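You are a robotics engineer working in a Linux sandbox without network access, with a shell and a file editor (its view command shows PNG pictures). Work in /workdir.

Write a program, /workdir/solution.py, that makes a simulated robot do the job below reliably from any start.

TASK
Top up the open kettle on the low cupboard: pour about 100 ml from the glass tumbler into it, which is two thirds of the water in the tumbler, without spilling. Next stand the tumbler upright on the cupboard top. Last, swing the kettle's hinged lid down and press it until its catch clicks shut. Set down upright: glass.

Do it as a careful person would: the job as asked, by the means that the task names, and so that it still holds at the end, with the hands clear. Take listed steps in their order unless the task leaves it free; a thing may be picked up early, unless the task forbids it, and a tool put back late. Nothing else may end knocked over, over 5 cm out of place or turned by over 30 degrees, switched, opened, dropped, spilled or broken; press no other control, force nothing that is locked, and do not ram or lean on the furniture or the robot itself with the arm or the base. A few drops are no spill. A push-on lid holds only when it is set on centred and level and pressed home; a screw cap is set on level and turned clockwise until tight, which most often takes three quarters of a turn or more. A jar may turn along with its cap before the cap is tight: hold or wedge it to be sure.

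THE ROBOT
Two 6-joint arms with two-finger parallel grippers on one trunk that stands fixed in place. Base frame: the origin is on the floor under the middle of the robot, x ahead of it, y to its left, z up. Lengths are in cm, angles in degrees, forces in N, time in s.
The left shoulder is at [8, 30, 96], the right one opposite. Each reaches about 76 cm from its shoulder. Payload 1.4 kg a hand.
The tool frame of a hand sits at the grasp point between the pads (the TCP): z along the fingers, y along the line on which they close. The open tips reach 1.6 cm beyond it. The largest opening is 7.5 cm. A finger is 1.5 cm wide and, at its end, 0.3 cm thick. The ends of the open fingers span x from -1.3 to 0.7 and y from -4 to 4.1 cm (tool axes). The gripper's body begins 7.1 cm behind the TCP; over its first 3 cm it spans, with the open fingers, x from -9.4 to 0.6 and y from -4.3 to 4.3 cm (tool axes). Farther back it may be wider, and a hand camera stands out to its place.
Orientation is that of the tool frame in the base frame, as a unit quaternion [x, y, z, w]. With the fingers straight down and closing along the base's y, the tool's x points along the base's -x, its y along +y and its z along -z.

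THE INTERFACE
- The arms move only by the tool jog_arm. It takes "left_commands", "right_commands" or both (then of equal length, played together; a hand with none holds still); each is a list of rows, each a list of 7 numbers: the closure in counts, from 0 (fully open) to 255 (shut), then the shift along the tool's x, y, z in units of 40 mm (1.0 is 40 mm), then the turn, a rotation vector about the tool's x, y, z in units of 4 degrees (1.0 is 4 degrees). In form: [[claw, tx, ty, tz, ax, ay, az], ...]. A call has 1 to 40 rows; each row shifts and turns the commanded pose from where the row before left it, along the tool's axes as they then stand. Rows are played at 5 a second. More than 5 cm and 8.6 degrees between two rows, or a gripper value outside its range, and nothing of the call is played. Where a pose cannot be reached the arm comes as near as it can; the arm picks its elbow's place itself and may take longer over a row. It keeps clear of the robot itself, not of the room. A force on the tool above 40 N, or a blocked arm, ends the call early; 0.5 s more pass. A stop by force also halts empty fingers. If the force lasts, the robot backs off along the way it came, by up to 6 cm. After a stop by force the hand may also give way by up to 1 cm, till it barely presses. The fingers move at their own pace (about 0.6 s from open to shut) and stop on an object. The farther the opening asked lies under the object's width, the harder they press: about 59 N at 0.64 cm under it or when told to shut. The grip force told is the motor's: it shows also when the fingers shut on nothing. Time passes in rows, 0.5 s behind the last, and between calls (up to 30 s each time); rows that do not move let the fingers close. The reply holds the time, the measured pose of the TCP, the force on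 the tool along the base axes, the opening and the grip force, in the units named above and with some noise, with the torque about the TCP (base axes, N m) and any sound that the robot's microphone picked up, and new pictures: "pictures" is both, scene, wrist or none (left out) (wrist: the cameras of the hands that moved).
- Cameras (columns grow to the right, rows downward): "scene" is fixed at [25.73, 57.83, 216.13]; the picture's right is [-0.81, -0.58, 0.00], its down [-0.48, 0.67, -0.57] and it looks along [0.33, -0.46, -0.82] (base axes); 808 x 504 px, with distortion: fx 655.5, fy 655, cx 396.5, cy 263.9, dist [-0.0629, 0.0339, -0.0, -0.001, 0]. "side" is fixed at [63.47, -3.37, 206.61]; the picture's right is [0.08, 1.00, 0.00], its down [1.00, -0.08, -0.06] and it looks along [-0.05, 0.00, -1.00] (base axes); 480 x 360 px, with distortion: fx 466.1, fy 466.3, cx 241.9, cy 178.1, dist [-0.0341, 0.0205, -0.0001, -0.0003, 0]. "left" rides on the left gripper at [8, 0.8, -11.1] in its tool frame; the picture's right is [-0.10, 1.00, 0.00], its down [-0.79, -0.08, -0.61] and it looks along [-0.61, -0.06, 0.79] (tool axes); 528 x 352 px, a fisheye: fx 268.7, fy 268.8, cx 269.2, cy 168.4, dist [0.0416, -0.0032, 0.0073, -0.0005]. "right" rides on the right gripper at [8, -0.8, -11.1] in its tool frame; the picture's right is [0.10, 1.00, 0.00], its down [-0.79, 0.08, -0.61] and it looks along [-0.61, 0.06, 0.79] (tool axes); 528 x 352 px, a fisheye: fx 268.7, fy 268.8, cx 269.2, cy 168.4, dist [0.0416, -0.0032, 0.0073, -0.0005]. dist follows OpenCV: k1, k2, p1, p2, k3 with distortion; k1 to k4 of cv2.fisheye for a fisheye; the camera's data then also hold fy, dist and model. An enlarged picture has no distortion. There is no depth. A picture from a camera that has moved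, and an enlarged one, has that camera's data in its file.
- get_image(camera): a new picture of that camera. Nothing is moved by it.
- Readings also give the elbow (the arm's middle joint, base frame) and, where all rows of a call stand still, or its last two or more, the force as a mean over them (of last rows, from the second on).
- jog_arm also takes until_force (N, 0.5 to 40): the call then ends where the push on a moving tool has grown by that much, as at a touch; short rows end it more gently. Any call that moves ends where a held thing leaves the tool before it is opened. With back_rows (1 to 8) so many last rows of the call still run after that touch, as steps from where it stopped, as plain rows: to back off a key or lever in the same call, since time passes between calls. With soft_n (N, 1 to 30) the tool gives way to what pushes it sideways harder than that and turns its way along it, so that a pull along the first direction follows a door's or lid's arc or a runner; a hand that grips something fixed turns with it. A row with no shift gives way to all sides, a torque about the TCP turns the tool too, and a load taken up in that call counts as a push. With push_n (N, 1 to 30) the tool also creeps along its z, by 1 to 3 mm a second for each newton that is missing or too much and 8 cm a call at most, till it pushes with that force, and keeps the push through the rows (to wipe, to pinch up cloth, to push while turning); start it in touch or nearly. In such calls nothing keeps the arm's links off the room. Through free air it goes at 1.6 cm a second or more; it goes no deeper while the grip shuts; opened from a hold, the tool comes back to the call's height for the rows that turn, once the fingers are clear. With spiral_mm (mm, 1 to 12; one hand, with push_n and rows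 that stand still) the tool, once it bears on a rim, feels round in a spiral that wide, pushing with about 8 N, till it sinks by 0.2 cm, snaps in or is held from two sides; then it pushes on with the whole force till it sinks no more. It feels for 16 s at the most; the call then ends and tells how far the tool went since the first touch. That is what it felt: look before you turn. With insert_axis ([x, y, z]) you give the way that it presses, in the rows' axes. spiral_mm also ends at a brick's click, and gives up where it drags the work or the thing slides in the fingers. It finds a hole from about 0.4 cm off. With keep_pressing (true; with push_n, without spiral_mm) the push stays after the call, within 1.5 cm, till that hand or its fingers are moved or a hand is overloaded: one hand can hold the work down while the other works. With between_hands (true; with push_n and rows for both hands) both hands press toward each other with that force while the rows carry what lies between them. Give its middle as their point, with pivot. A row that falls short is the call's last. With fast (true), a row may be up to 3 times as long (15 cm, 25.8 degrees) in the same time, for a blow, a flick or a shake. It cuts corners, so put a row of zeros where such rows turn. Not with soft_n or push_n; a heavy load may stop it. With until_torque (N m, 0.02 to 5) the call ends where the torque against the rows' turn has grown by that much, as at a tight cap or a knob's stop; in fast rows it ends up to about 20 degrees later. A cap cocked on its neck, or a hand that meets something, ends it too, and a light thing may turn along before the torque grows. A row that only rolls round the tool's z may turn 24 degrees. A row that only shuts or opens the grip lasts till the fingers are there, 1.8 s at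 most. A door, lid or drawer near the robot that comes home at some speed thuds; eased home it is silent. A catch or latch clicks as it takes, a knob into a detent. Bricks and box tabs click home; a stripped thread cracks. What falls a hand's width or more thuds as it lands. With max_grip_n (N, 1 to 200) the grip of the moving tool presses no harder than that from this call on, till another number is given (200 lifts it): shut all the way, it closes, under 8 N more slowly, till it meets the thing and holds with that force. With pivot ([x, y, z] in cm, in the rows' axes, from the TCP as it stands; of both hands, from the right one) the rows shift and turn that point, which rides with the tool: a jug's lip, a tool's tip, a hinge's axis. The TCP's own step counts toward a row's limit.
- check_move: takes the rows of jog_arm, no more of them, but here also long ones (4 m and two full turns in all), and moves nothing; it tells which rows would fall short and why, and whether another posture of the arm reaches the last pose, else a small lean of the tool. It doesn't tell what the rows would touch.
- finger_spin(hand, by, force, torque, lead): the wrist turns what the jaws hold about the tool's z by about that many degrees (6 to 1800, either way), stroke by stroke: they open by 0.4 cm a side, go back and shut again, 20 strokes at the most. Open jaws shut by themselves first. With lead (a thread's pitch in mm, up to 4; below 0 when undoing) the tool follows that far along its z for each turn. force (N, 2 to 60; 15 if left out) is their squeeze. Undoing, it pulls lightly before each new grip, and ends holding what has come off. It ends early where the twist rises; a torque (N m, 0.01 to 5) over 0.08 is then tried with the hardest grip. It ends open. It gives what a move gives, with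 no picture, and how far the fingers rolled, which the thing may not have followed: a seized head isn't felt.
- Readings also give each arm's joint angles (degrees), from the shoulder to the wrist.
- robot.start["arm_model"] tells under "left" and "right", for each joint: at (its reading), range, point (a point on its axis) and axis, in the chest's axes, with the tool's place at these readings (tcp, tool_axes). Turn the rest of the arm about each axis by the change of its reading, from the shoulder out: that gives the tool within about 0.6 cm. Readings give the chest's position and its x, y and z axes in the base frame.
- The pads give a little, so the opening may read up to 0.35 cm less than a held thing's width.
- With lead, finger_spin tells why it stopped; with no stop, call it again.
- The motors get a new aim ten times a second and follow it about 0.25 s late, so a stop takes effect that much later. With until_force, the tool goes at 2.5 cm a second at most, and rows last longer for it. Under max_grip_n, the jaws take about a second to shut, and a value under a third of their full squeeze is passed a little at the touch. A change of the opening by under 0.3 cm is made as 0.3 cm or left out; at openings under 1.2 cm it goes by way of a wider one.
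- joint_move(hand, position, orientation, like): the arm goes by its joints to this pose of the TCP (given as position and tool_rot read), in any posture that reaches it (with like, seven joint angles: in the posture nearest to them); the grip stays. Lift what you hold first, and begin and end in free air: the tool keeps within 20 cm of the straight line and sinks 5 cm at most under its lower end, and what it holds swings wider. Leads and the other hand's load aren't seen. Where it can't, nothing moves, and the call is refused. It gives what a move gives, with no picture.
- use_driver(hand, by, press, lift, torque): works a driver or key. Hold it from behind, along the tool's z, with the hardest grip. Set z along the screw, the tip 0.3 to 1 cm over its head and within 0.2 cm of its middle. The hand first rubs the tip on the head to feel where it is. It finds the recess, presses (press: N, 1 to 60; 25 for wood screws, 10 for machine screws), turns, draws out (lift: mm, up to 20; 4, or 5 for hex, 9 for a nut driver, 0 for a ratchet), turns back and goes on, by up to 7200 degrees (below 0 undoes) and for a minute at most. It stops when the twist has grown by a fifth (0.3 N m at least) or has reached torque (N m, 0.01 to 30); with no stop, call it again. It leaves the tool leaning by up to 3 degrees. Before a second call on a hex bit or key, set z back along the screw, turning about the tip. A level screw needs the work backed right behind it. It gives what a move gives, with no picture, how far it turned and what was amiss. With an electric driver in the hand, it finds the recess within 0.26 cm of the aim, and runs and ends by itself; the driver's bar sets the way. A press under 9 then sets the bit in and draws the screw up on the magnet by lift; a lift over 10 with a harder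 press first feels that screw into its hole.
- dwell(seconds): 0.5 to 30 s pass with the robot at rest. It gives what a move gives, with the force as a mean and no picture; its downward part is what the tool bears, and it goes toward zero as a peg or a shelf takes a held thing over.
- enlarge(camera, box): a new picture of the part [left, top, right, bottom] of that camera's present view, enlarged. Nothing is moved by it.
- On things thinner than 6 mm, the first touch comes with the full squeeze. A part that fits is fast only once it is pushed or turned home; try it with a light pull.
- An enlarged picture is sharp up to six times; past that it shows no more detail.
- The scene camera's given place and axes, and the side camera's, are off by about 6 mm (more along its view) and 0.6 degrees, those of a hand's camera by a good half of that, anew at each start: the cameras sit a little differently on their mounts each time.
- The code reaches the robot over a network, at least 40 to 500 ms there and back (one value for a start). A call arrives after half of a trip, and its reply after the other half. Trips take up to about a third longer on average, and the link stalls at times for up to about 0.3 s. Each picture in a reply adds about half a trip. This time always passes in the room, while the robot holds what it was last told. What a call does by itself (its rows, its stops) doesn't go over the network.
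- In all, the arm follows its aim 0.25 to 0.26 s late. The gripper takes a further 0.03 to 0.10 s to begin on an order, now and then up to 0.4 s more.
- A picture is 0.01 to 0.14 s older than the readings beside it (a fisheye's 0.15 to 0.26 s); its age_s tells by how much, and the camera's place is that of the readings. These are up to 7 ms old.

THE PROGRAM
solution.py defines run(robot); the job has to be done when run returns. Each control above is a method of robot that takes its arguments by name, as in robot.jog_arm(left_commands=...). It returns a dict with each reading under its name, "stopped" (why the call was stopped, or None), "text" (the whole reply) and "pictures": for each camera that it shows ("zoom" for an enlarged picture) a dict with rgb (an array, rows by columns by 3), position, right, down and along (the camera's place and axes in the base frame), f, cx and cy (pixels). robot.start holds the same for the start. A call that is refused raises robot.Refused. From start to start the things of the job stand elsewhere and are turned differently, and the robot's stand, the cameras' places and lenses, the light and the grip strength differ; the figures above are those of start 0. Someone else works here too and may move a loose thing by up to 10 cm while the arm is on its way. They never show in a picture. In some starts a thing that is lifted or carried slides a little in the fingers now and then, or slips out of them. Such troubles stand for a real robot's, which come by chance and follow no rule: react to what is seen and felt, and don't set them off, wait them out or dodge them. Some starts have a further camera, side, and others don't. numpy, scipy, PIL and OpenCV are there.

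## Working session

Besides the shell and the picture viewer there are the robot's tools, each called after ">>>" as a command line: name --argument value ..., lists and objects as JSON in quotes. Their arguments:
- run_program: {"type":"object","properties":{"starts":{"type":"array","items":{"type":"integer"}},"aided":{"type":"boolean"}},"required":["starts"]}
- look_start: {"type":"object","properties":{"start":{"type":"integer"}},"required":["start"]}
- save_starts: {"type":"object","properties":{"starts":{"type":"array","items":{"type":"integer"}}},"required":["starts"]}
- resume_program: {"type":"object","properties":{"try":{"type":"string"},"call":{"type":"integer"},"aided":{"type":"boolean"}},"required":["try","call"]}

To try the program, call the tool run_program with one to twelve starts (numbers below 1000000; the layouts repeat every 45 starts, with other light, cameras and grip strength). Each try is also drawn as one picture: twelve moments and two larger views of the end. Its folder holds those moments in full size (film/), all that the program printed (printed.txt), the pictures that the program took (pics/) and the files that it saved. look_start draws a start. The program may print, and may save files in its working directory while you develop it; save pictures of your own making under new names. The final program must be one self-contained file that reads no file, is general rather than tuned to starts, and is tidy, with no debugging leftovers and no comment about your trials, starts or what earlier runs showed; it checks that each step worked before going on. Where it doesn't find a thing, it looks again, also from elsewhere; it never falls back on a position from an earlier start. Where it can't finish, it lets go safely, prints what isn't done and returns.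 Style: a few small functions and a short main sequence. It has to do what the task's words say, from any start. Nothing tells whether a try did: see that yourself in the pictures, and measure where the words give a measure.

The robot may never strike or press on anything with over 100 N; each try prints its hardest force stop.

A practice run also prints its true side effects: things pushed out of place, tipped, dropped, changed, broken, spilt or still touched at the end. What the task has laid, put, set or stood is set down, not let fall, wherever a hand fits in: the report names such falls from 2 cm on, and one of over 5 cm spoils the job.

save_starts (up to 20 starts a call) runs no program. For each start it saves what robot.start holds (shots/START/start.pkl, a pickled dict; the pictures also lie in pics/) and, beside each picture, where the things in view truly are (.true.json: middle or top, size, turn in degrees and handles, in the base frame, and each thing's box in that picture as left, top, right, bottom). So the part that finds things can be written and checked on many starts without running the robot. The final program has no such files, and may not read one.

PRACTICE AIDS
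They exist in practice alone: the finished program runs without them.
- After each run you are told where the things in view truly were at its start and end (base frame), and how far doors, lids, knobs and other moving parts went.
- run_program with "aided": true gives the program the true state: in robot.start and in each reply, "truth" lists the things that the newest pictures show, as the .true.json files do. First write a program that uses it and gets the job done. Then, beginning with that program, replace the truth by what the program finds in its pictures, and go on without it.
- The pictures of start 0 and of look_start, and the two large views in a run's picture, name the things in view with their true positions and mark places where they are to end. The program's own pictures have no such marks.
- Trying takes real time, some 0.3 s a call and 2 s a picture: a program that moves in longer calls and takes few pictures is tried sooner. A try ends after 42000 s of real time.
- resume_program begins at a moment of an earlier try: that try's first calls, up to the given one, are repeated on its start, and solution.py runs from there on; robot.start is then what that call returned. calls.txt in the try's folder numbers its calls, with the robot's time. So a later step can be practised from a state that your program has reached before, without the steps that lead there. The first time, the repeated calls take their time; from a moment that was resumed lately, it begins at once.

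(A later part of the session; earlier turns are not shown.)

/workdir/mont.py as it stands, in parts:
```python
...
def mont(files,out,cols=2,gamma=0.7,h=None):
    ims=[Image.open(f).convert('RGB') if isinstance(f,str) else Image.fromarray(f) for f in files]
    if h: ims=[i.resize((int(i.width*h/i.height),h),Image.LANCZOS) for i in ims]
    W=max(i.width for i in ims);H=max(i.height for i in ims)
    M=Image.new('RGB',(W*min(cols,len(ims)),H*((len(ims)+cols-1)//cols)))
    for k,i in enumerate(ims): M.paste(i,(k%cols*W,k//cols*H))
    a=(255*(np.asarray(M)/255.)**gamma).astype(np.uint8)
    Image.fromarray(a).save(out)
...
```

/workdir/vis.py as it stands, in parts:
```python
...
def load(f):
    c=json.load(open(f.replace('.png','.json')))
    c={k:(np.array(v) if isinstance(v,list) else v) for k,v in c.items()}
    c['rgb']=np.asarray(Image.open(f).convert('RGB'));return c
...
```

```bash
cd /workdir; cat plan0.py plan2.py vis.py mont.py exp3.py; cat shots/0/pics/000_scene.true.json | head -c 2500; ls shots/0 shots/0/pics; ls runs/010_start1 runs/010_start1/pics
```

```text
from kin import *
import json,glob,os
def hd(az): return np.array([np.cos(np.radians(az)),np.sin(np.radians(az)),0])
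def truth(s):
    th={}
    for f in glob.glob(f'/workdir/shots/{s}/pics/*.true.json'):
        for t in json.load(open(f))['things']: th[t['name']]=t
    k=th['kettle']; ax=th['kettle lid']['axis']; yaw=np.degrees(np.arctan2(ax[1],ax[0]))-90
    K=np.array(k['centre'])-3.1*hd(yaw);K[2]=80
    G=np.array(th['brush glass']['centre']);G[2]=80
    return K,yaw,G,th
if __name__=='__main__':
  d=pickle.load(open('shots/0/start.pkl','rb'))
  k=Kin(d,'left')
  for pitch in (28,):
   for s in (20,0,16,19,7,29):
    K,yaw,G,_=truth(s)
    print('start',s,np.round(K,1),round(yaw),'dist',np.hypot(*(K[:2]-[6,30])).round(1))
    for phi in (-110,-90,-70,50,70,90,110):
        line=''
        for A in range(-180,180,10):
            ok=True;q=None;m=99
            for th,h in ((48,5.5),(62,4),(78,3)):
                Rg=rot(UP,A)@rot([0,1,0],th)@rot(UP,-phi)
                lip=K+[0,0,19.6+h]-2.3*hd(A)
                p=lip+Rg@(np.array([0,0,6.3])-(3.4*hd(phi)+[0,0,10]));R=Rg@aim(0,pitch)
                q,e=k.ik(p,R,q)
                if e>.1: ok=False;break
                P=k.fk(q,True)[2]; m=min(m,51.6-np.linalg.norm(P[3]-P[1]))
            if ok: line+=f' {A}:{m:.1f}'
        print('  phi',phi,line)
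exec(open('/workdir/src/a_geom.py').read())
from plan0 import truth
import itertools,time
def pour_opts(sh,kettle,pitch,zg,hs=(3,4,5)):
    K=kettle[0];res=[]
    ths=np.array([0,30,55,68,80])
    hold=aim(0,pitch); pts=np.vstack([HAND@hold.T,GLASS-zg*UP])
    for phi in (-90,-75,-60,-45,45,60,75,90):
        for A in range(-180,180,10):
            Rg=np.array([rot(UP,A)@rot(Y,t)@rot(UP,-phi) for t in ths])
            lip=Rg[3]@(GLASS_RIM*heading(phi)+(10-zg)*UP)
            offs=np.array([[-dd,lat,h+1] for dd,lat in ((2.5,0),(2.2,1.2),(2.2,-1.2),(1.2,2.2),(1.2,-2.2)) for h in hs])
            p=K+RIM_Z*UP+offs@rot(UP,A).T-lip
            m=spare_reach(sh,p[:,None]+0*Rg[None,:,0],np.broadcast_to(Rg@hold,(len(p),5,3,3))).min(1)
            if m.max()<1: continue
            c=kettle_gap(p[:,None]+np.einsum('tij,nj->tni',Rg,pts).reshape(-1,3),kettle)
            for i in range(len(p)): res.append((min(m[i],4)*.4+min(c[i],2)-.3*offs[i,2]-5*max(0,2-m[i]),m[i].round(1),c[i].round(1),phi,A,offs[i]))
    return max(res,key=lambda r:r[0]) if res else None
if __name__=='__main__':
  for pitch,zg in ((0,3),(0,4),(-8,3.5),(8,3.5)):
    print(pitch,zg)
    for s in (0,14,7,6,19):
        K,yaw,G,_=truth(s)
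        print('  ',s,round(yaw),[ (lambda r: r and ' '.join(map(str,r[1:])))(pour_opts(np.array([6,y,96.]),(K,rot(UP,yaw)),pitch,zg)) for y in(-30,30)])
import json,pickle,glob,os,cv2,numpy as np
from PIL import Image
from scipy.spatial.transform import Rotation as Rot
from mont import mont
def load(f):
    c=json.load(open(f.replace('.png','.json')))
    c={k:(np.array(v) if isinstance(v,list) else v) for k,v in c.items()}
    c['rgb']=np.asarray(Image.open(f).convert('RGB'));return c
def pj(c,P):
    d=np.array(P,float)-c['position']; z=d@c['along']
    return np.stack([c['cx']+c['f']*(d@c['right'])/z, c['cy']+c['f']*(d@c['down'])/z],-1)
def rect(c,o,a,b,ra,rb,s=30,grid=True,g=.6):
    # rectify picture onto plane o+u*a+v*b
    u=np.arange(ra[0],ra[1],1/s);v=np.arange(rb[1],rb[0],-1/s)
    P=o+u[None,:,None]*a+v[:,None,None]*b
    m=pj(c,P).astype(np.float32)
    im=cv2.remap(c['rgb'],m[...,0],m[...,1],cv2.INTER_CUBIC)
    im=(255*(im/255.)**g).astype(np.uint8)
    if grid:
        ov=im.copy()
        for x in range(int(ra[0]),int(ra[1])+1):
            X=int((x-ra[0])*s);cv2.line(ov,(X,0),(X,im.shape[0]),(255,0,0) if x%5==0 else (0,255,0),1)
        for y in range(int(rb[0]),int(rb[1])+1):
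            Y=int((rb[1]-y)*s);cv2.line(ov,(0,Y),(im.shape[1],Y),(255,0,0) if y%5==0 else (0,255,0),1)
        im=cv2.addWeighted(im,.8,ov,.2,0)
        for x in range(int(ra[0]),int(ra[1])+1):
            if x%5==0: cv2.putText(im,str(x),(int((x-ra[0])*s),12),0,.5,(255,255,0))
        for y in range(int(rb[0]),int(rb[1])+1):
            if y%5==0: cv2.putText(im,str(y),(0,int((rb[1]-y)*s)),0,.5,(255,255,0))
    return im
import sys
from PIL import Image
import numpy as np
def mont(files,out,cols=2,gamma=0.7,h=None):
    ims=[Image.open(f).convert('RGB') if isinstance(f,str) else Image.fromarray(f) for f in files]
    if h: ims=[i.resize((int(i.width*h/i.height),h),Image.LANCZOS) for i in ims]
    W=max(i.width for i in ims);H=max(i.height for i in ims)
    M=Image.new('RGB',(W*min(cols,len(ims)),H*((len(ims)+cols-1)//cols)))
    for k,i in enumerate(ims): M.paste(i,(k%cols*W,k//cols*H))
    a=(255*(np.asarray(M)/255.)**gamma).astype(np.uint8)
    Image.fromarray(a).save(out)
if __name__=='__main__':
    mont(sys.argv[4:],'/workdir/pics/m.png',int(sys.argv[1]),float(sys.argv[2]),int(sys.argv[3]) or None)
def main(robot):
    th={t['name']:t for t in robot.start['truth']}
    G=np.array(th['brush glass']['centre'])-5*UP
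    yaw=th['kettle']['yaw'];K=np.array(th['kettle']['centre'])-3.1*heading(yaw)-9.8*UP
    L,Rr=Arm(robot,'left'),Arm(robot,'right')
    Rr.move([26,-36,88],aim(-15,70),20,40)
    L.move([26,36,88],aim(15,70),20,40,pictures='scene')
    c=robot.start['pictures']['scene']
    szoom(robot,c,(K+G)/2+10*UP,75);szoom(robot,c,G+5*UP,42)
    az=azimuth(G-L.shoulder);R=aim(az,30)
    L.move(G+[0,0,13]-17*heading(az),aim(az,45),20,40); snap(L,'far')
    p=G+[0,0,6]-7*heading(az);L.move(p,R);snap(L,'near')
    L.move(p+8*UP-8*heading(az),aim(az,40));L.move([30,36,95],aim(15,60),20,40)
    az=azimuth(K-Rr.shoulder)
    Rr.move(K+24*UP-24*heading(az),aim(az,30),20,40);snap(Rr,'kettle',None)
    s=-1 if -135<yaw<-45 else 1
    phi,A=60*s,az+65*s
    tool=lambda t: rot(UP,A)@rot(Y,t)@rot(UP,-phi)@aim(0,0)
    p=K+26*UP-9*heading(A)-(9 if abs(yaw)>150 else 2)*heading(az)
    Rr.move(p-10*heading(az),tool(0),20,40);Rr.move(p,tool(42));snap(Rr,'ready',None)
{"time_s": 0.0, "things": [{"name": "brush glass", "centre": [65.9, 5.9, 85.0], "size": [7.0, 6.8, 10.0], "yaw": 34.0, "tilt": 0, "foot_top_z": [80.0, 90.0], "box": [372, 345, 404, 392]}, {"name": "kettle", "centre": [67.0, -11.9, 89.8], "size": [21.9, 15.6, 19.6], "yaw": 90.0, "tilt": 0, "foot_top_z": [80.0, 99.6], "handles": [[67.0, -2.5, 91.3]], "box": [400, 241, 468, 342]}, {"name": "low cupboard top", "top": [74.8, -10.0, 80.0], "size": [79.0, 39.0], "yaw": -90.0}, {"name": "kettle lid", "centre": [66.9, -9.7, 105.6], "handles": [[67.0, -7.6, 107.6]], "moves": "turns", "axis": [-1.0, 0.0, 0.0], "pivot": [67.0, -8.8, 99.9], "now": 81.9, "shut_open": [0.0, 82.0], "box": [402, 242, 451, 289]}, {"name": "kettle base", "centre": [78.0, -35.2, 81.1], "size": [17.9, 17.9, 2.3], "yaw": -90.0, "tilt": 0, "foot_top_z": [80.0, 82.3], "box":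 [408, 206, 476, 260]}, {"name": "kettle switch", "centre": [76.7, -9.5, 82.2], "handles": [[77.1, -9.2, 82.6]], "moves": "turns", "axis": [-0.5, 0.87, 0.0], "pivot": [73.3, -11.4, 82.2], "now": -0.0, "shut_open": [0.0, 14.0], "box": [382, 299, 403, 309]}]}shots/0:
pics
start.pkl

shots/0/pics:
000_left.json
000_left.png
000_left.true.json
000_right.json
000_right.png
000_right.true.json
000_scene.json
000_scene.png
000_scene.true.json
000_side.json
000_side.png
000_side.true.json
runs/010_start1:
calls.txt
film
film.png
log.pkl
pics
printed.txt
solution.py

runs/010_start1/pics:
000_left.json
000_left.png
000_right.json
000_right.png
000_scene.json
000_scene.png
000_side.json
000_side.png
002_scene.json
002_scene.png
003_zoom.json
003_zoom.png
004_zoom.json
004_zoom.png
006_left.json
006_left.png
007_zoom.json
007_zoom.png
010_left.json
010_left.png
011_zoom.json
011_zoom.png
016_right.json
016_right.png
020_right.json
020_right.png
```

View /workdir/start0/pics/000_scene.png

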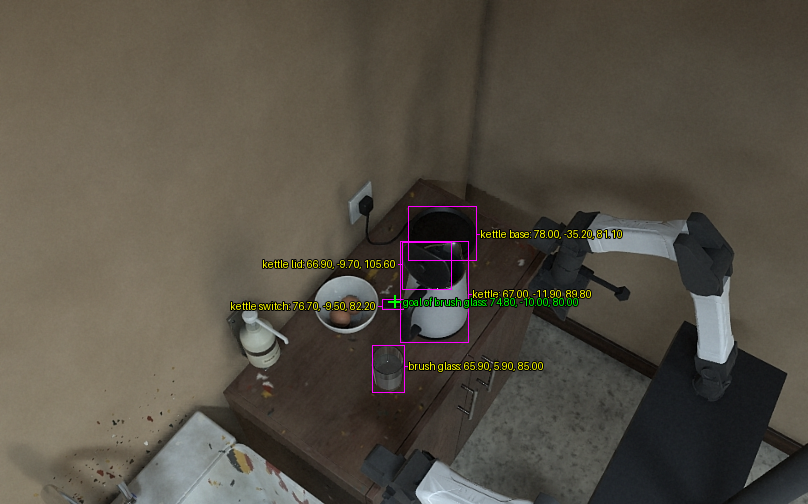

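```bash
cd /workdir; python3 mont.py 4 0.7 400 runs/010_start{1,4,6,7,13,14,19,25}/pics/003_zoom.png; cp pics/m.png pics/m1.png;  python3 mont.py 4 0.7 400 runs/010_start{1,4,6,7,13,14,19,25}/pics/004_zoom.png; cp pics/m.png pics/m2.png; python3 -c "
from vis import *
for n in ('002_scene','003_zoom','004_zoom','006_left','007_zoom'):
    c=load('runs/010_start1/pics/%s.png'%n);print(n,{k:(v.shape if k=='rgb' else v) for k,v in c.items()})
import pickle
d=pickle.load(open('shots/1/start.pkl','rb'));print(d.keys());print({k:v for k,v in d['pictures']['left'].items() if k!='rgb'});print({k:v for k,v in d['pictures']['scene'].items() if k!='rgb'})
"
```

```text
002_scene {'position': array([ 14.89, -58.13, 178.75]), 'right': array([ 0.7927, -0.6096,  0.    ]), 'down': array([-0.4837, -0.6289, -0.6087]), 'along': array([ 0.3711,  0.4825, -0.7934]), 'f': 538.3, 'cx': 396.5, 'cy': 263.9, 'fy': 537.9, 'dist': array([-0.0629,  0.0339, -0.    , -0.001 ,  0.    ]), 'model': 'radial', 'age_s': 0.031, 'rgb': (504, 808, 3)}
003_zoom {'position': array([ 14.89, -58.13, 178.75]), 'right': array([ 0.7927, -0.6096,  0.    ]), 'down': array([-0.4837, -0.6289, -0.6087]), 'along': array([ 0.3711,  0.4825, -0.7934]), 'f': 1810.1, 'cx': 361.5, 'cy': 354.5, 'age_s': 0.041, 'rgb': (507, 808, 3)}
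004_zoom {'position': array([ 14.89, -58.13, 178.75]), 'right': array([ 0.7927, -0.6096,  0.    ]), 'down': array([-0.4837, -0.6289, -0.6087]), 'along': array([ 0.3711,  0.4825, -0.7934]), 'f': 3237.4, 'cx': 503.2, 'cy': 554.1, 'age_s': 0.038, 'rgb': (507, 808, 3)}
006_left {'position': array([35.43, 22.15, 95.2 ]), 'right': array([0.3364, 0.9395, 0.0652]), 'down': array([ 0.1092, -0.1077,  0.9882]), 'along': array([ 0.9354, -0.3253, -0.1389]), 'f': 268.7, 'cx': 269.2, 'cy': 168.4, 'fy': 268.8, 'dist': array([ 0.0416, -0.0032,  0.0073, -0.0005]), 'model': 'fisheye', 'age_s': 0.208, 'rgb': (352, 528, 3)}
007_zoom {'position': array([35.43, 22.14, 95.2 ]), 'right': array([0.3364, 0.9395, 0.0652]), 'down': array([ 0.1092, -0.1077,  0.9882]), 'along': array([ 0.9354, -0.3253, -0.1389]), 'f': 342.1, 'cx': 262.1, 'cy': 239.9, 'age_s': 0.208, 'rgb': (528, 528, 3)}
dict_keys(['stopped', 'text', 'time', 'left_position', 'left_tool_rot', 'left_contact_force', 'left_ft_torque', 'left_grip_width', 'left_gripper_force', 'left_joint angles', 'left_elbow', 'right_position', 'right_tool_rot', 'right_contact_force', 'right_ft_torque', 'right_grip_width', 'right_gripper_force', 'right_joint angles', 'right_elbow', 'chest position', 'chest axes', 'pictures', 'arm_model'])
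{'position': array([31.69, 30.73, 99.56]), 'right': array([0.1057, 0.9944, 0.0048]), 'down': array([ 0.7833, -0.0861,  0.6157]), 'along': array([ 0.6127, -0.0613, -0.788 ]), 'f': 268.7, 'cx': 269.2, 'cy': 168.4, 'fy': 268.8, 'dist': array([ 0.0416, -0.0032,  0.0073, -0.0005]), 'model': 'fisheye', 'age_s': 0.218}
{'position': array([ 14.89, -58.13, 178.75]), 'right': array([ 0.7927, -0.6096,  0.    ]), 'down': array([-0.4837, -0.6289, -0.6087]), 'along': array([ 0.3711,  0.4825, -0.7934]), 'f': 538.3, 'cx': 396.5, 'cy': 263.9, 'fy': 537.9, 'dist': array([-0.0629,  0.0339, -0.    , -0.001 ,  0.    ]), 'model': 'radial', 'age_s': 0.051}
```

View /workdir/pics/m1.png

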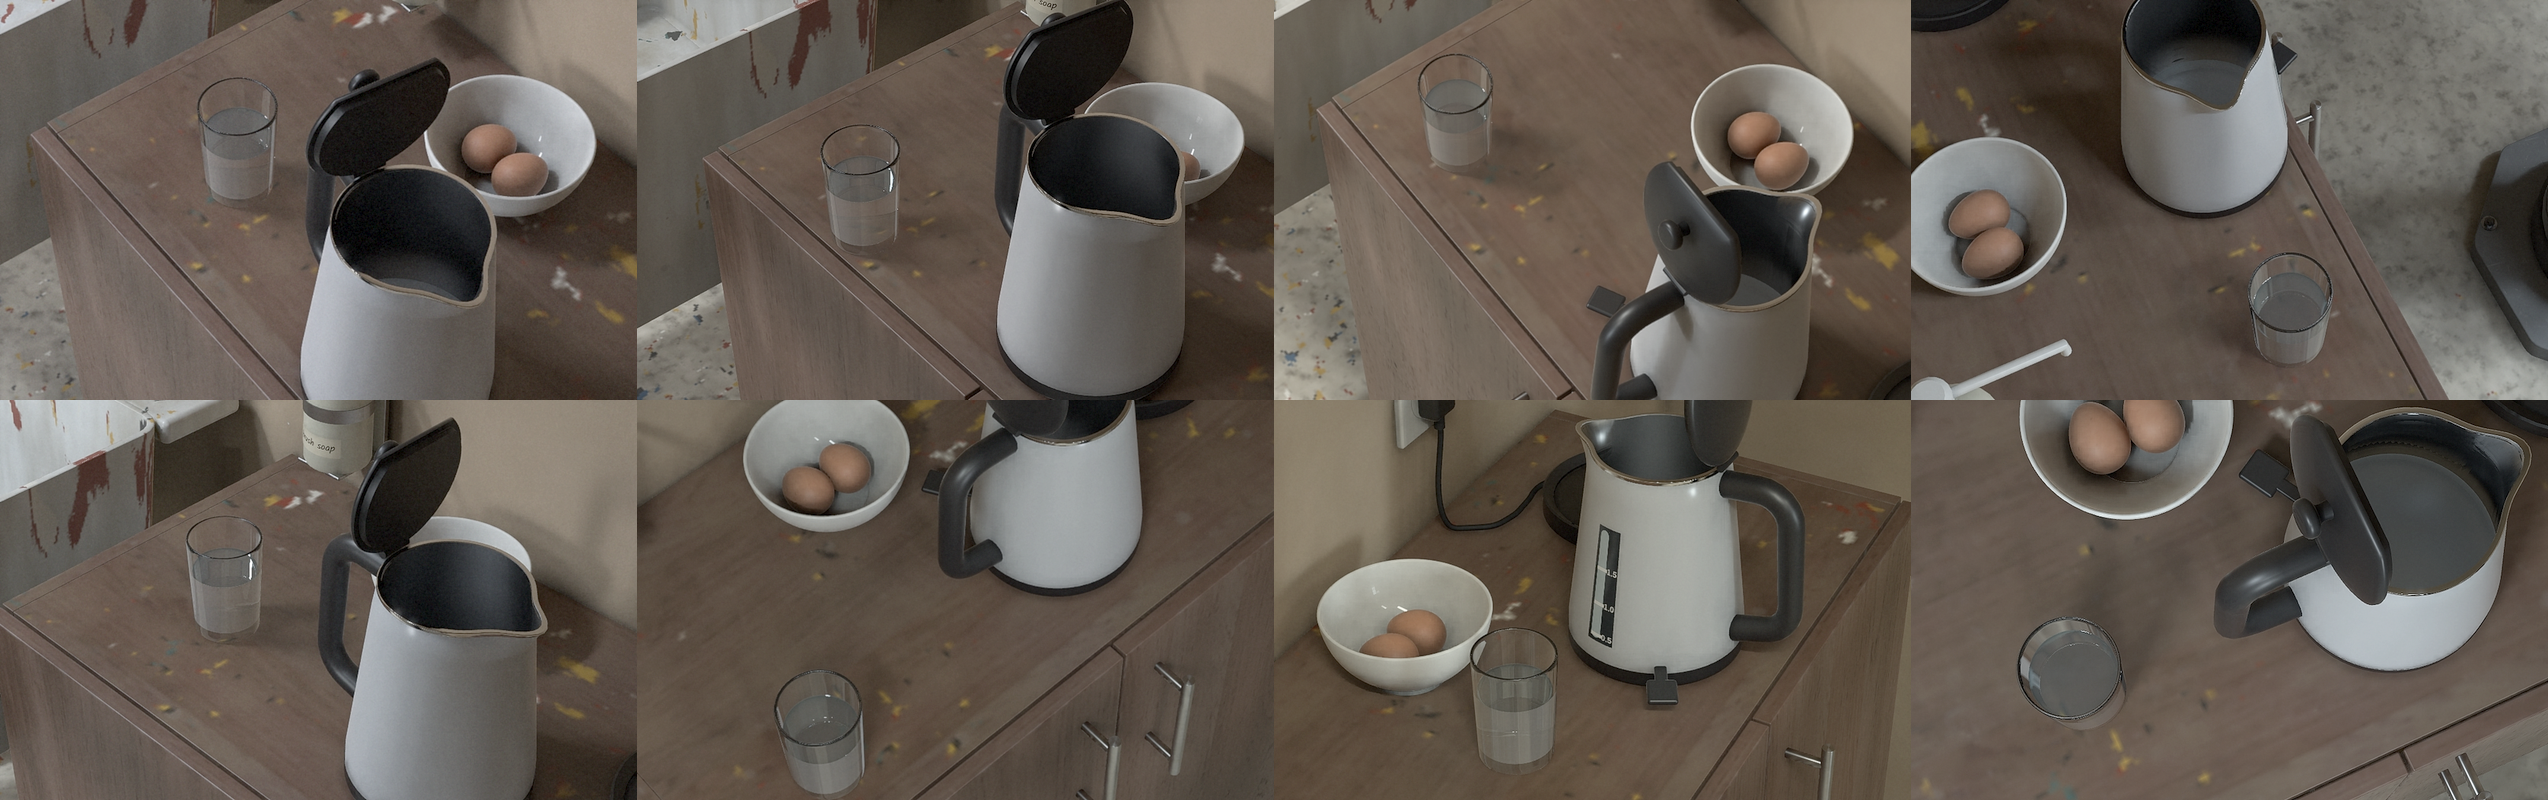

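View /workdir/pics/m2.png

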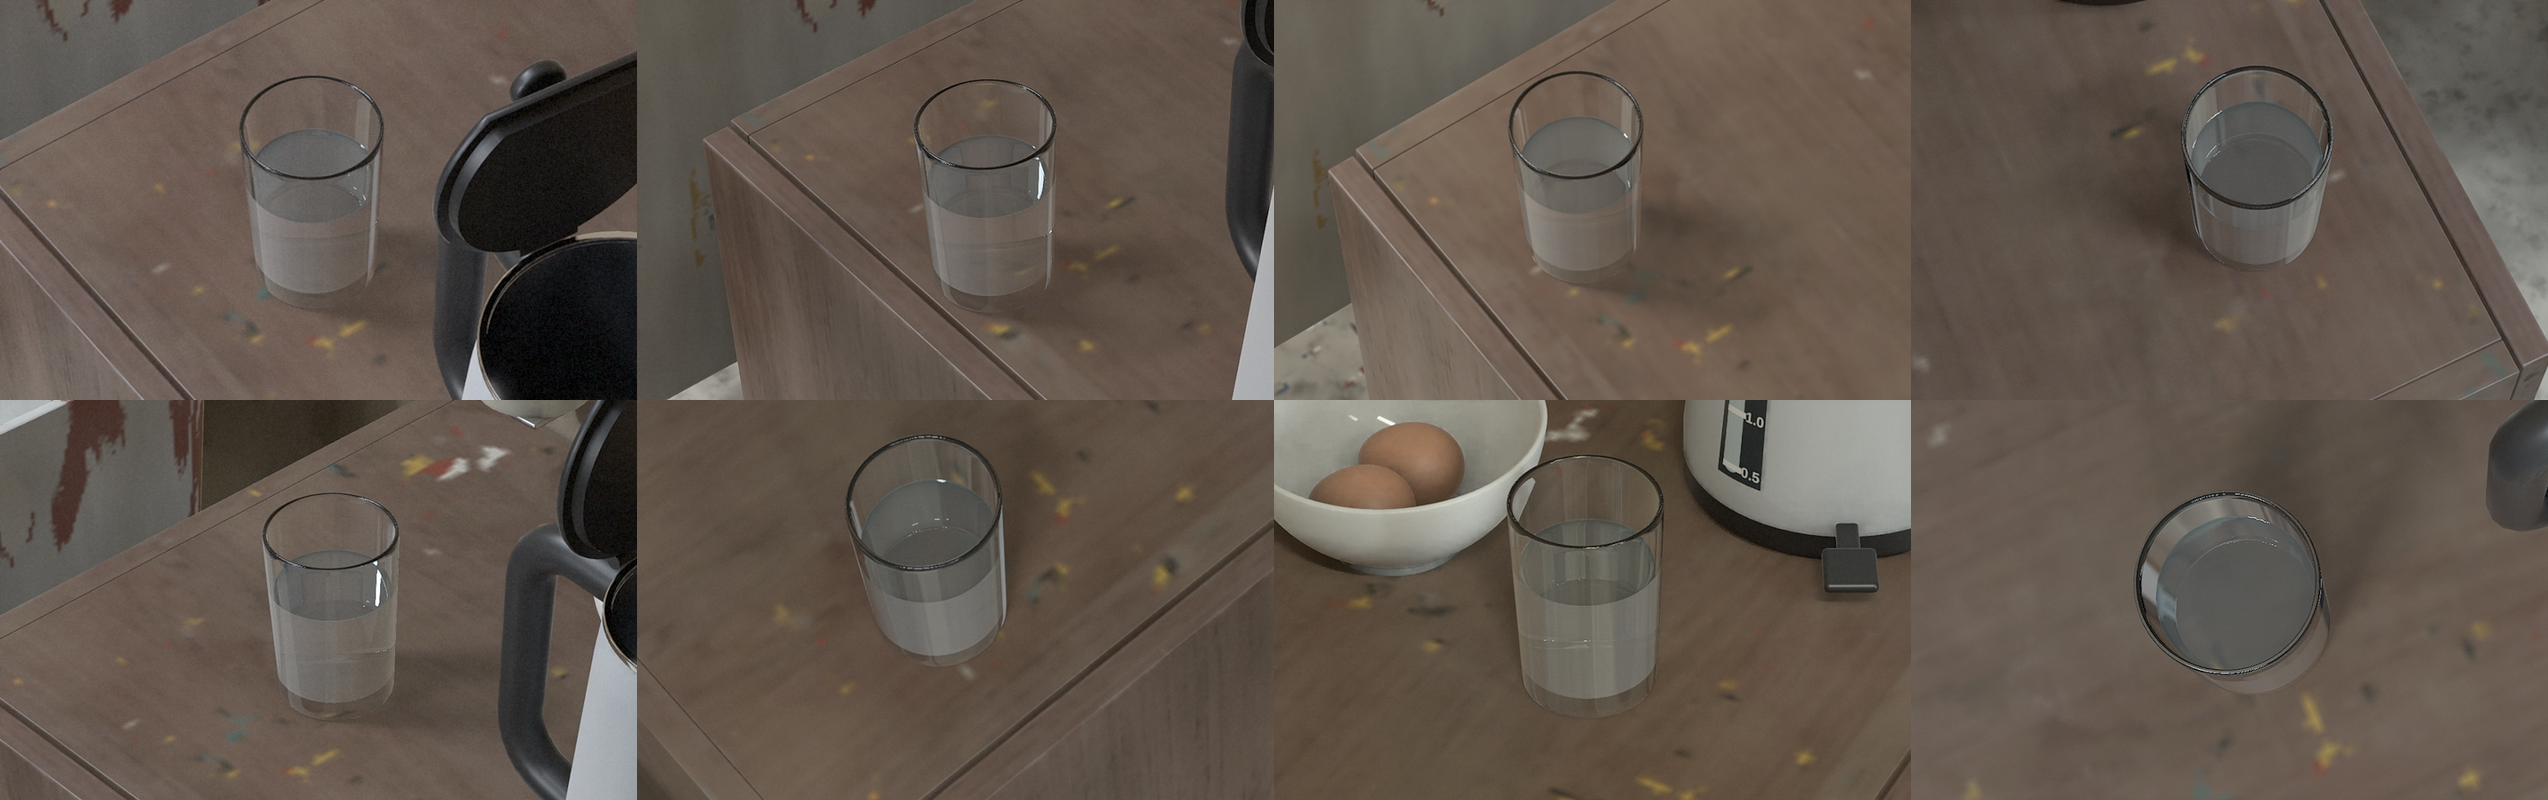

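```bash
cd /workdir; python3 mont.py 6 0.7 330 runs/010_start{1,6,7,14,19,25}/pics/007_zoom.png runs/010_start{1,6,7,14,19,25}/pics/011_zoom.png; cp pics/m.png pics/m1.png;  python3 mont.py 4 0.7 330 runs/010_start{1,6,7,19}/pics/016_right.png runs/010_start{1,6,7,19}/pics/020_right.png; cp pics/m.png pics/m2.png; cat runs/007_start0/calls.txt | cut -c1-110 | head -100; ls runs/007_start0/pics/*.png | xargs -n1 basename | tr '\n' ' '
```

```text
1 2.7 s jog_arm
2 5.9 s jog_arm
3 7.1 s jog_arm
4 7.5 s enlarge
5 9.4 s jog_arm
6 10.6 s jog_arm
7 11.7 s jog_arm
8 12.9 s jog_arm
9 13.3 s enlarge
10 16.0 s jog_arm
11 17.2 s jog_arm
12 18.4 s jog_arm
13 18.9 s enlarge
14 21.0 s jog_arm
15 22.2 s jog_arm
16 22.6 s enlarge
17 24.5 s jog_arm
18 25.7 s jog_arm
19 26.1 s enlarge
20 28.6 s jog_arm
21 29.8 s jog_arm
22 31.9 s jog_arm
23 33.1 s jog_arm
24 34.6 s jog_arm
25 35.8 s jog_arm
26 37.3 s jog_arm
27 38.5 s jog_arm
28 40.0 s jog_arm
29 41.2 s jog_arm
30 43.1 s jog_arm
31 44.3 s jog_arm
32 47.5 s jog_arm
33 48.6 s jog_arm
34 52.8 s jog_arm
35 55.5 s jog_arm
36 58.9 s jog_arm
37 60.1 s jog_arm
38 60.5 s enlarge
39 62.8 s jog_arm
40 64.0 s jog_arm
41 65.2 s jog_arm
42 65.6 s enlarge
43 68.8 s jog_arm
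44 70.0 s jog_arm
45 71.1 s jog_arm
46 72.3 s jog_arm
47 73.5 s jog_arm
48 74.1 s enlarge
49 76.2 s jog_arm
50 77.3 s jog_arm
51 81.7 s jog_arm
52 82.8 s jog_arm
53 83.3 s enlarge
54 86.8 s jog_arm
55 92.4 s jog_arm
56 93.6 s jog_arm
57 94.0 s enlarge
58 97.2 s jog_arm
59 98.6 s jog_arm
60 99.8 s jog_arm
61 100.9 s jog_arm
62 102.1 s jog_arm
63 103.3 s jog_arm
64 103.7 s enlarge
65 107.8 s jog_arm
66 109.6 s jog_arm
67 110.8 s jog_arm
68 111.2 s enlarge
69 114.9 s jog_arm
70 116.7 s jog_arm
71 117.9 s jog_arm
72 118.3 s enlarge
73 120.8 s jog_arm
74 122.6 s jog_arm
75 123.8 s jog_arm
76 124.2 s enlarge
77 126.7 s jog_arm
78 128.5 s jog_arm
79 129.7 s jog_arm
80 130.2 s enlarge
81 130.8 s enlarge
82 133.4 s jog_arm
83 135.2 s jog_arm
84 136.3 s jog_arm
85 136.7 s enlarge
86 139.2 s jog_arm
87 141.0 s jog_arm
88 142.2 s jog_arm
89 142.7 s enlarge
90 144.6 s jog_arm
91 146.3 s jog_arm
92 147.5 s jog_arm
93 147.9 s enlarge
94 148.3 s enlarge
95 154.5 s jog_arm
96 155.7 s jog_arm
97 156.1 s enlarge
98 159.2 s jog_arm
99 164.8 s jog_arm
100 168.2 s jog_arm
000_left.png 000_right.png 000_scene.png 000_side.png 004_left.png 005_zoom.png 010_left.png 011_zoom.png 015_left.png 016_zoom.png 018_left.png 019_zoom.png 022_left.png 023_zoom.png 026_left.png 028_left.png 031_left.png 033_left.png 036_left.png 038_left.png 041_left.png 047_right.png 048_zoom.png 052_right.png 053_zoom.png 059_right.png 059_scene.png 060_zoom.png 062_right.png 065_right.png 066_zoom.png 071_right.png 072_zoom.png 079_right.png 080_zoom.png 084_right.png 085_zoom.png 089_right.png 090_zoom.png 094_right.png 095_zoom.png 098_right.png 100_zoom.png 101_zoom.png 104_right.png 105_zoom.png 109_right.png 110_zoom.png 114_right.png 115_zoom.png 116_zoom.png 119_right.png 120_zoom.png 126_right.png 129_right.png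 131_right.png 133_right.png 137_right.png 138_zoom.png 140_right.png 141_zoom.png Traceback (most recent call last):
  File "/workdir/mont.py", line 13, in <module>
    mont(sys.argv[4:],'/workdir/pics/m.png',int(sys.argv[1]),float(sys.argv[2]),int(sys.argv[3]) or None)
    ~~~~^^^^^^^^^^^^^^^^^^^^^^^^^^^^^^^^^^^^^^^^^^^^^^^^^^^^^^^^^^^^^^^^^^^^^^^^^^^^^^^^^^^^^^^^^^^^^^^^^
  File "/workdir/mont.py", line 5, in mont
    ims=[Image.open(f).convert('RGB') if isinstance(f,str) else Image.fromarray(f) for f in files]
         ~~~~~~~~~~^^^
    fp = builtins.open(filename, "rb")
FileNotFoundError: [Errno 2] No such file or directory: 'runs/010_start14/pics/007_zoom.png'
Traceback (most recent call last):
  File "/workdir/mont.py", line 13, in <module>
    mont(sys.argv[4:],'/workdir/pics/m.png',int(sys.argv[1]),float(sys.argv[2]),int(sys.argv[3]) or None)
    ~~~~^^^^^^^^^^^^^^^^^^^^^^^^^^^^^^^^^^^^^^^^^^^^^^^^^^^^^^^^^^^^^^^^^^^^^^^^^^^^^^^^^^^^^^^^^^^^^^^^^
  File "/workdir/mont.py", line 5, in mont
    ims=[Image.open(f).convert('RGB') if isinstance(f,str) else Image.fromarray(f) for f in files]
         ~~~~~~~~~~^^^
FileNotFoundError: [Errno 2] No such file or directory: 'runs/010_start6/pics/016_right.png'
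```

View /workdir/pics/m1.png

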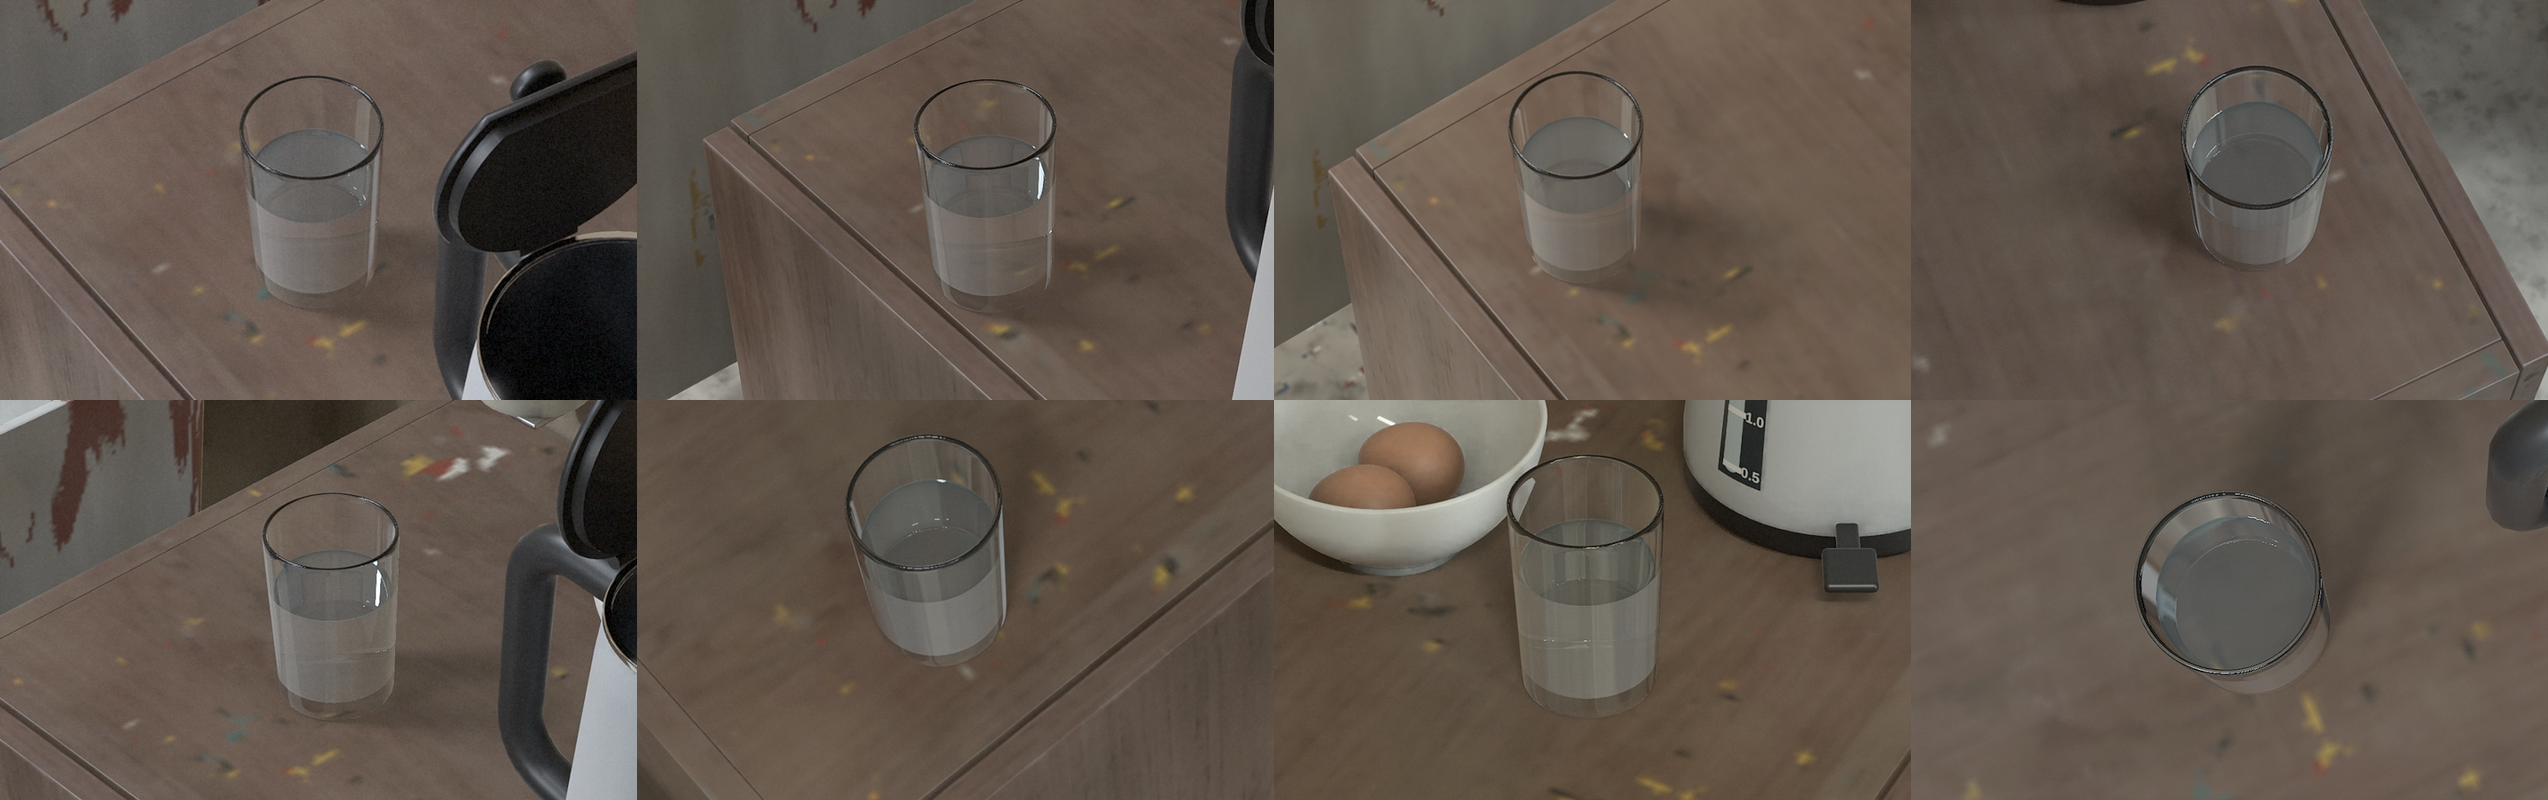

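View /workdir/pics/m2.png

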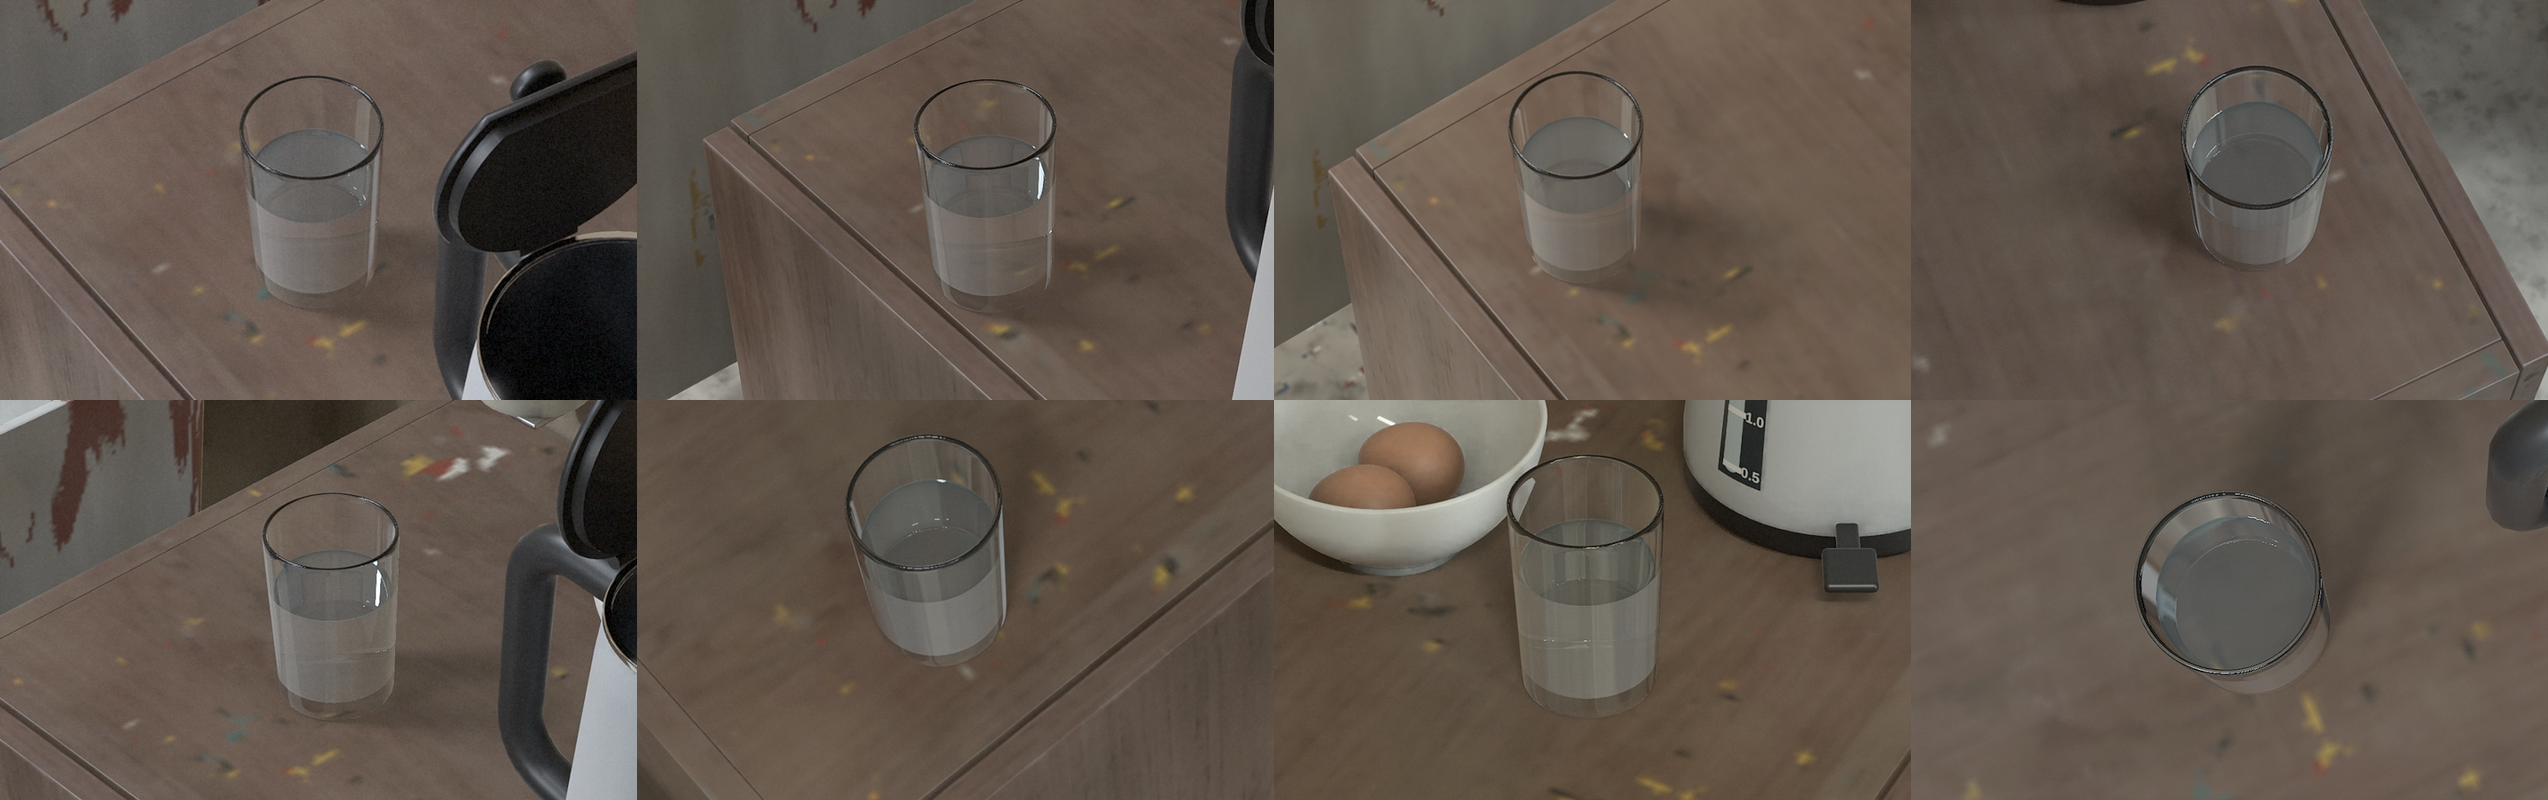

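```bash
cd /workdir; cat >> vis.py <<'E'
def pics(run,kind): return sorted(glob.glob(f'/workdir/runs/{run}/pics/*_{kind}.png'))
E
rm -f pics/m1.png pics/m2.png
python3 -c "
from vis import *
S=(1,6,7,14,19,25)
mont([pics(f'010_start{s}','zoom')[k] for k in (2,3) for s in S],'pics/m1.png',6,.7,300)
mont([pics(f'010_start{s}','right')[k] for k in (1,2) for s in (1,6,7,19)],'pics/m2.png',4,.7,300)
"
```

```text
(no output)
```

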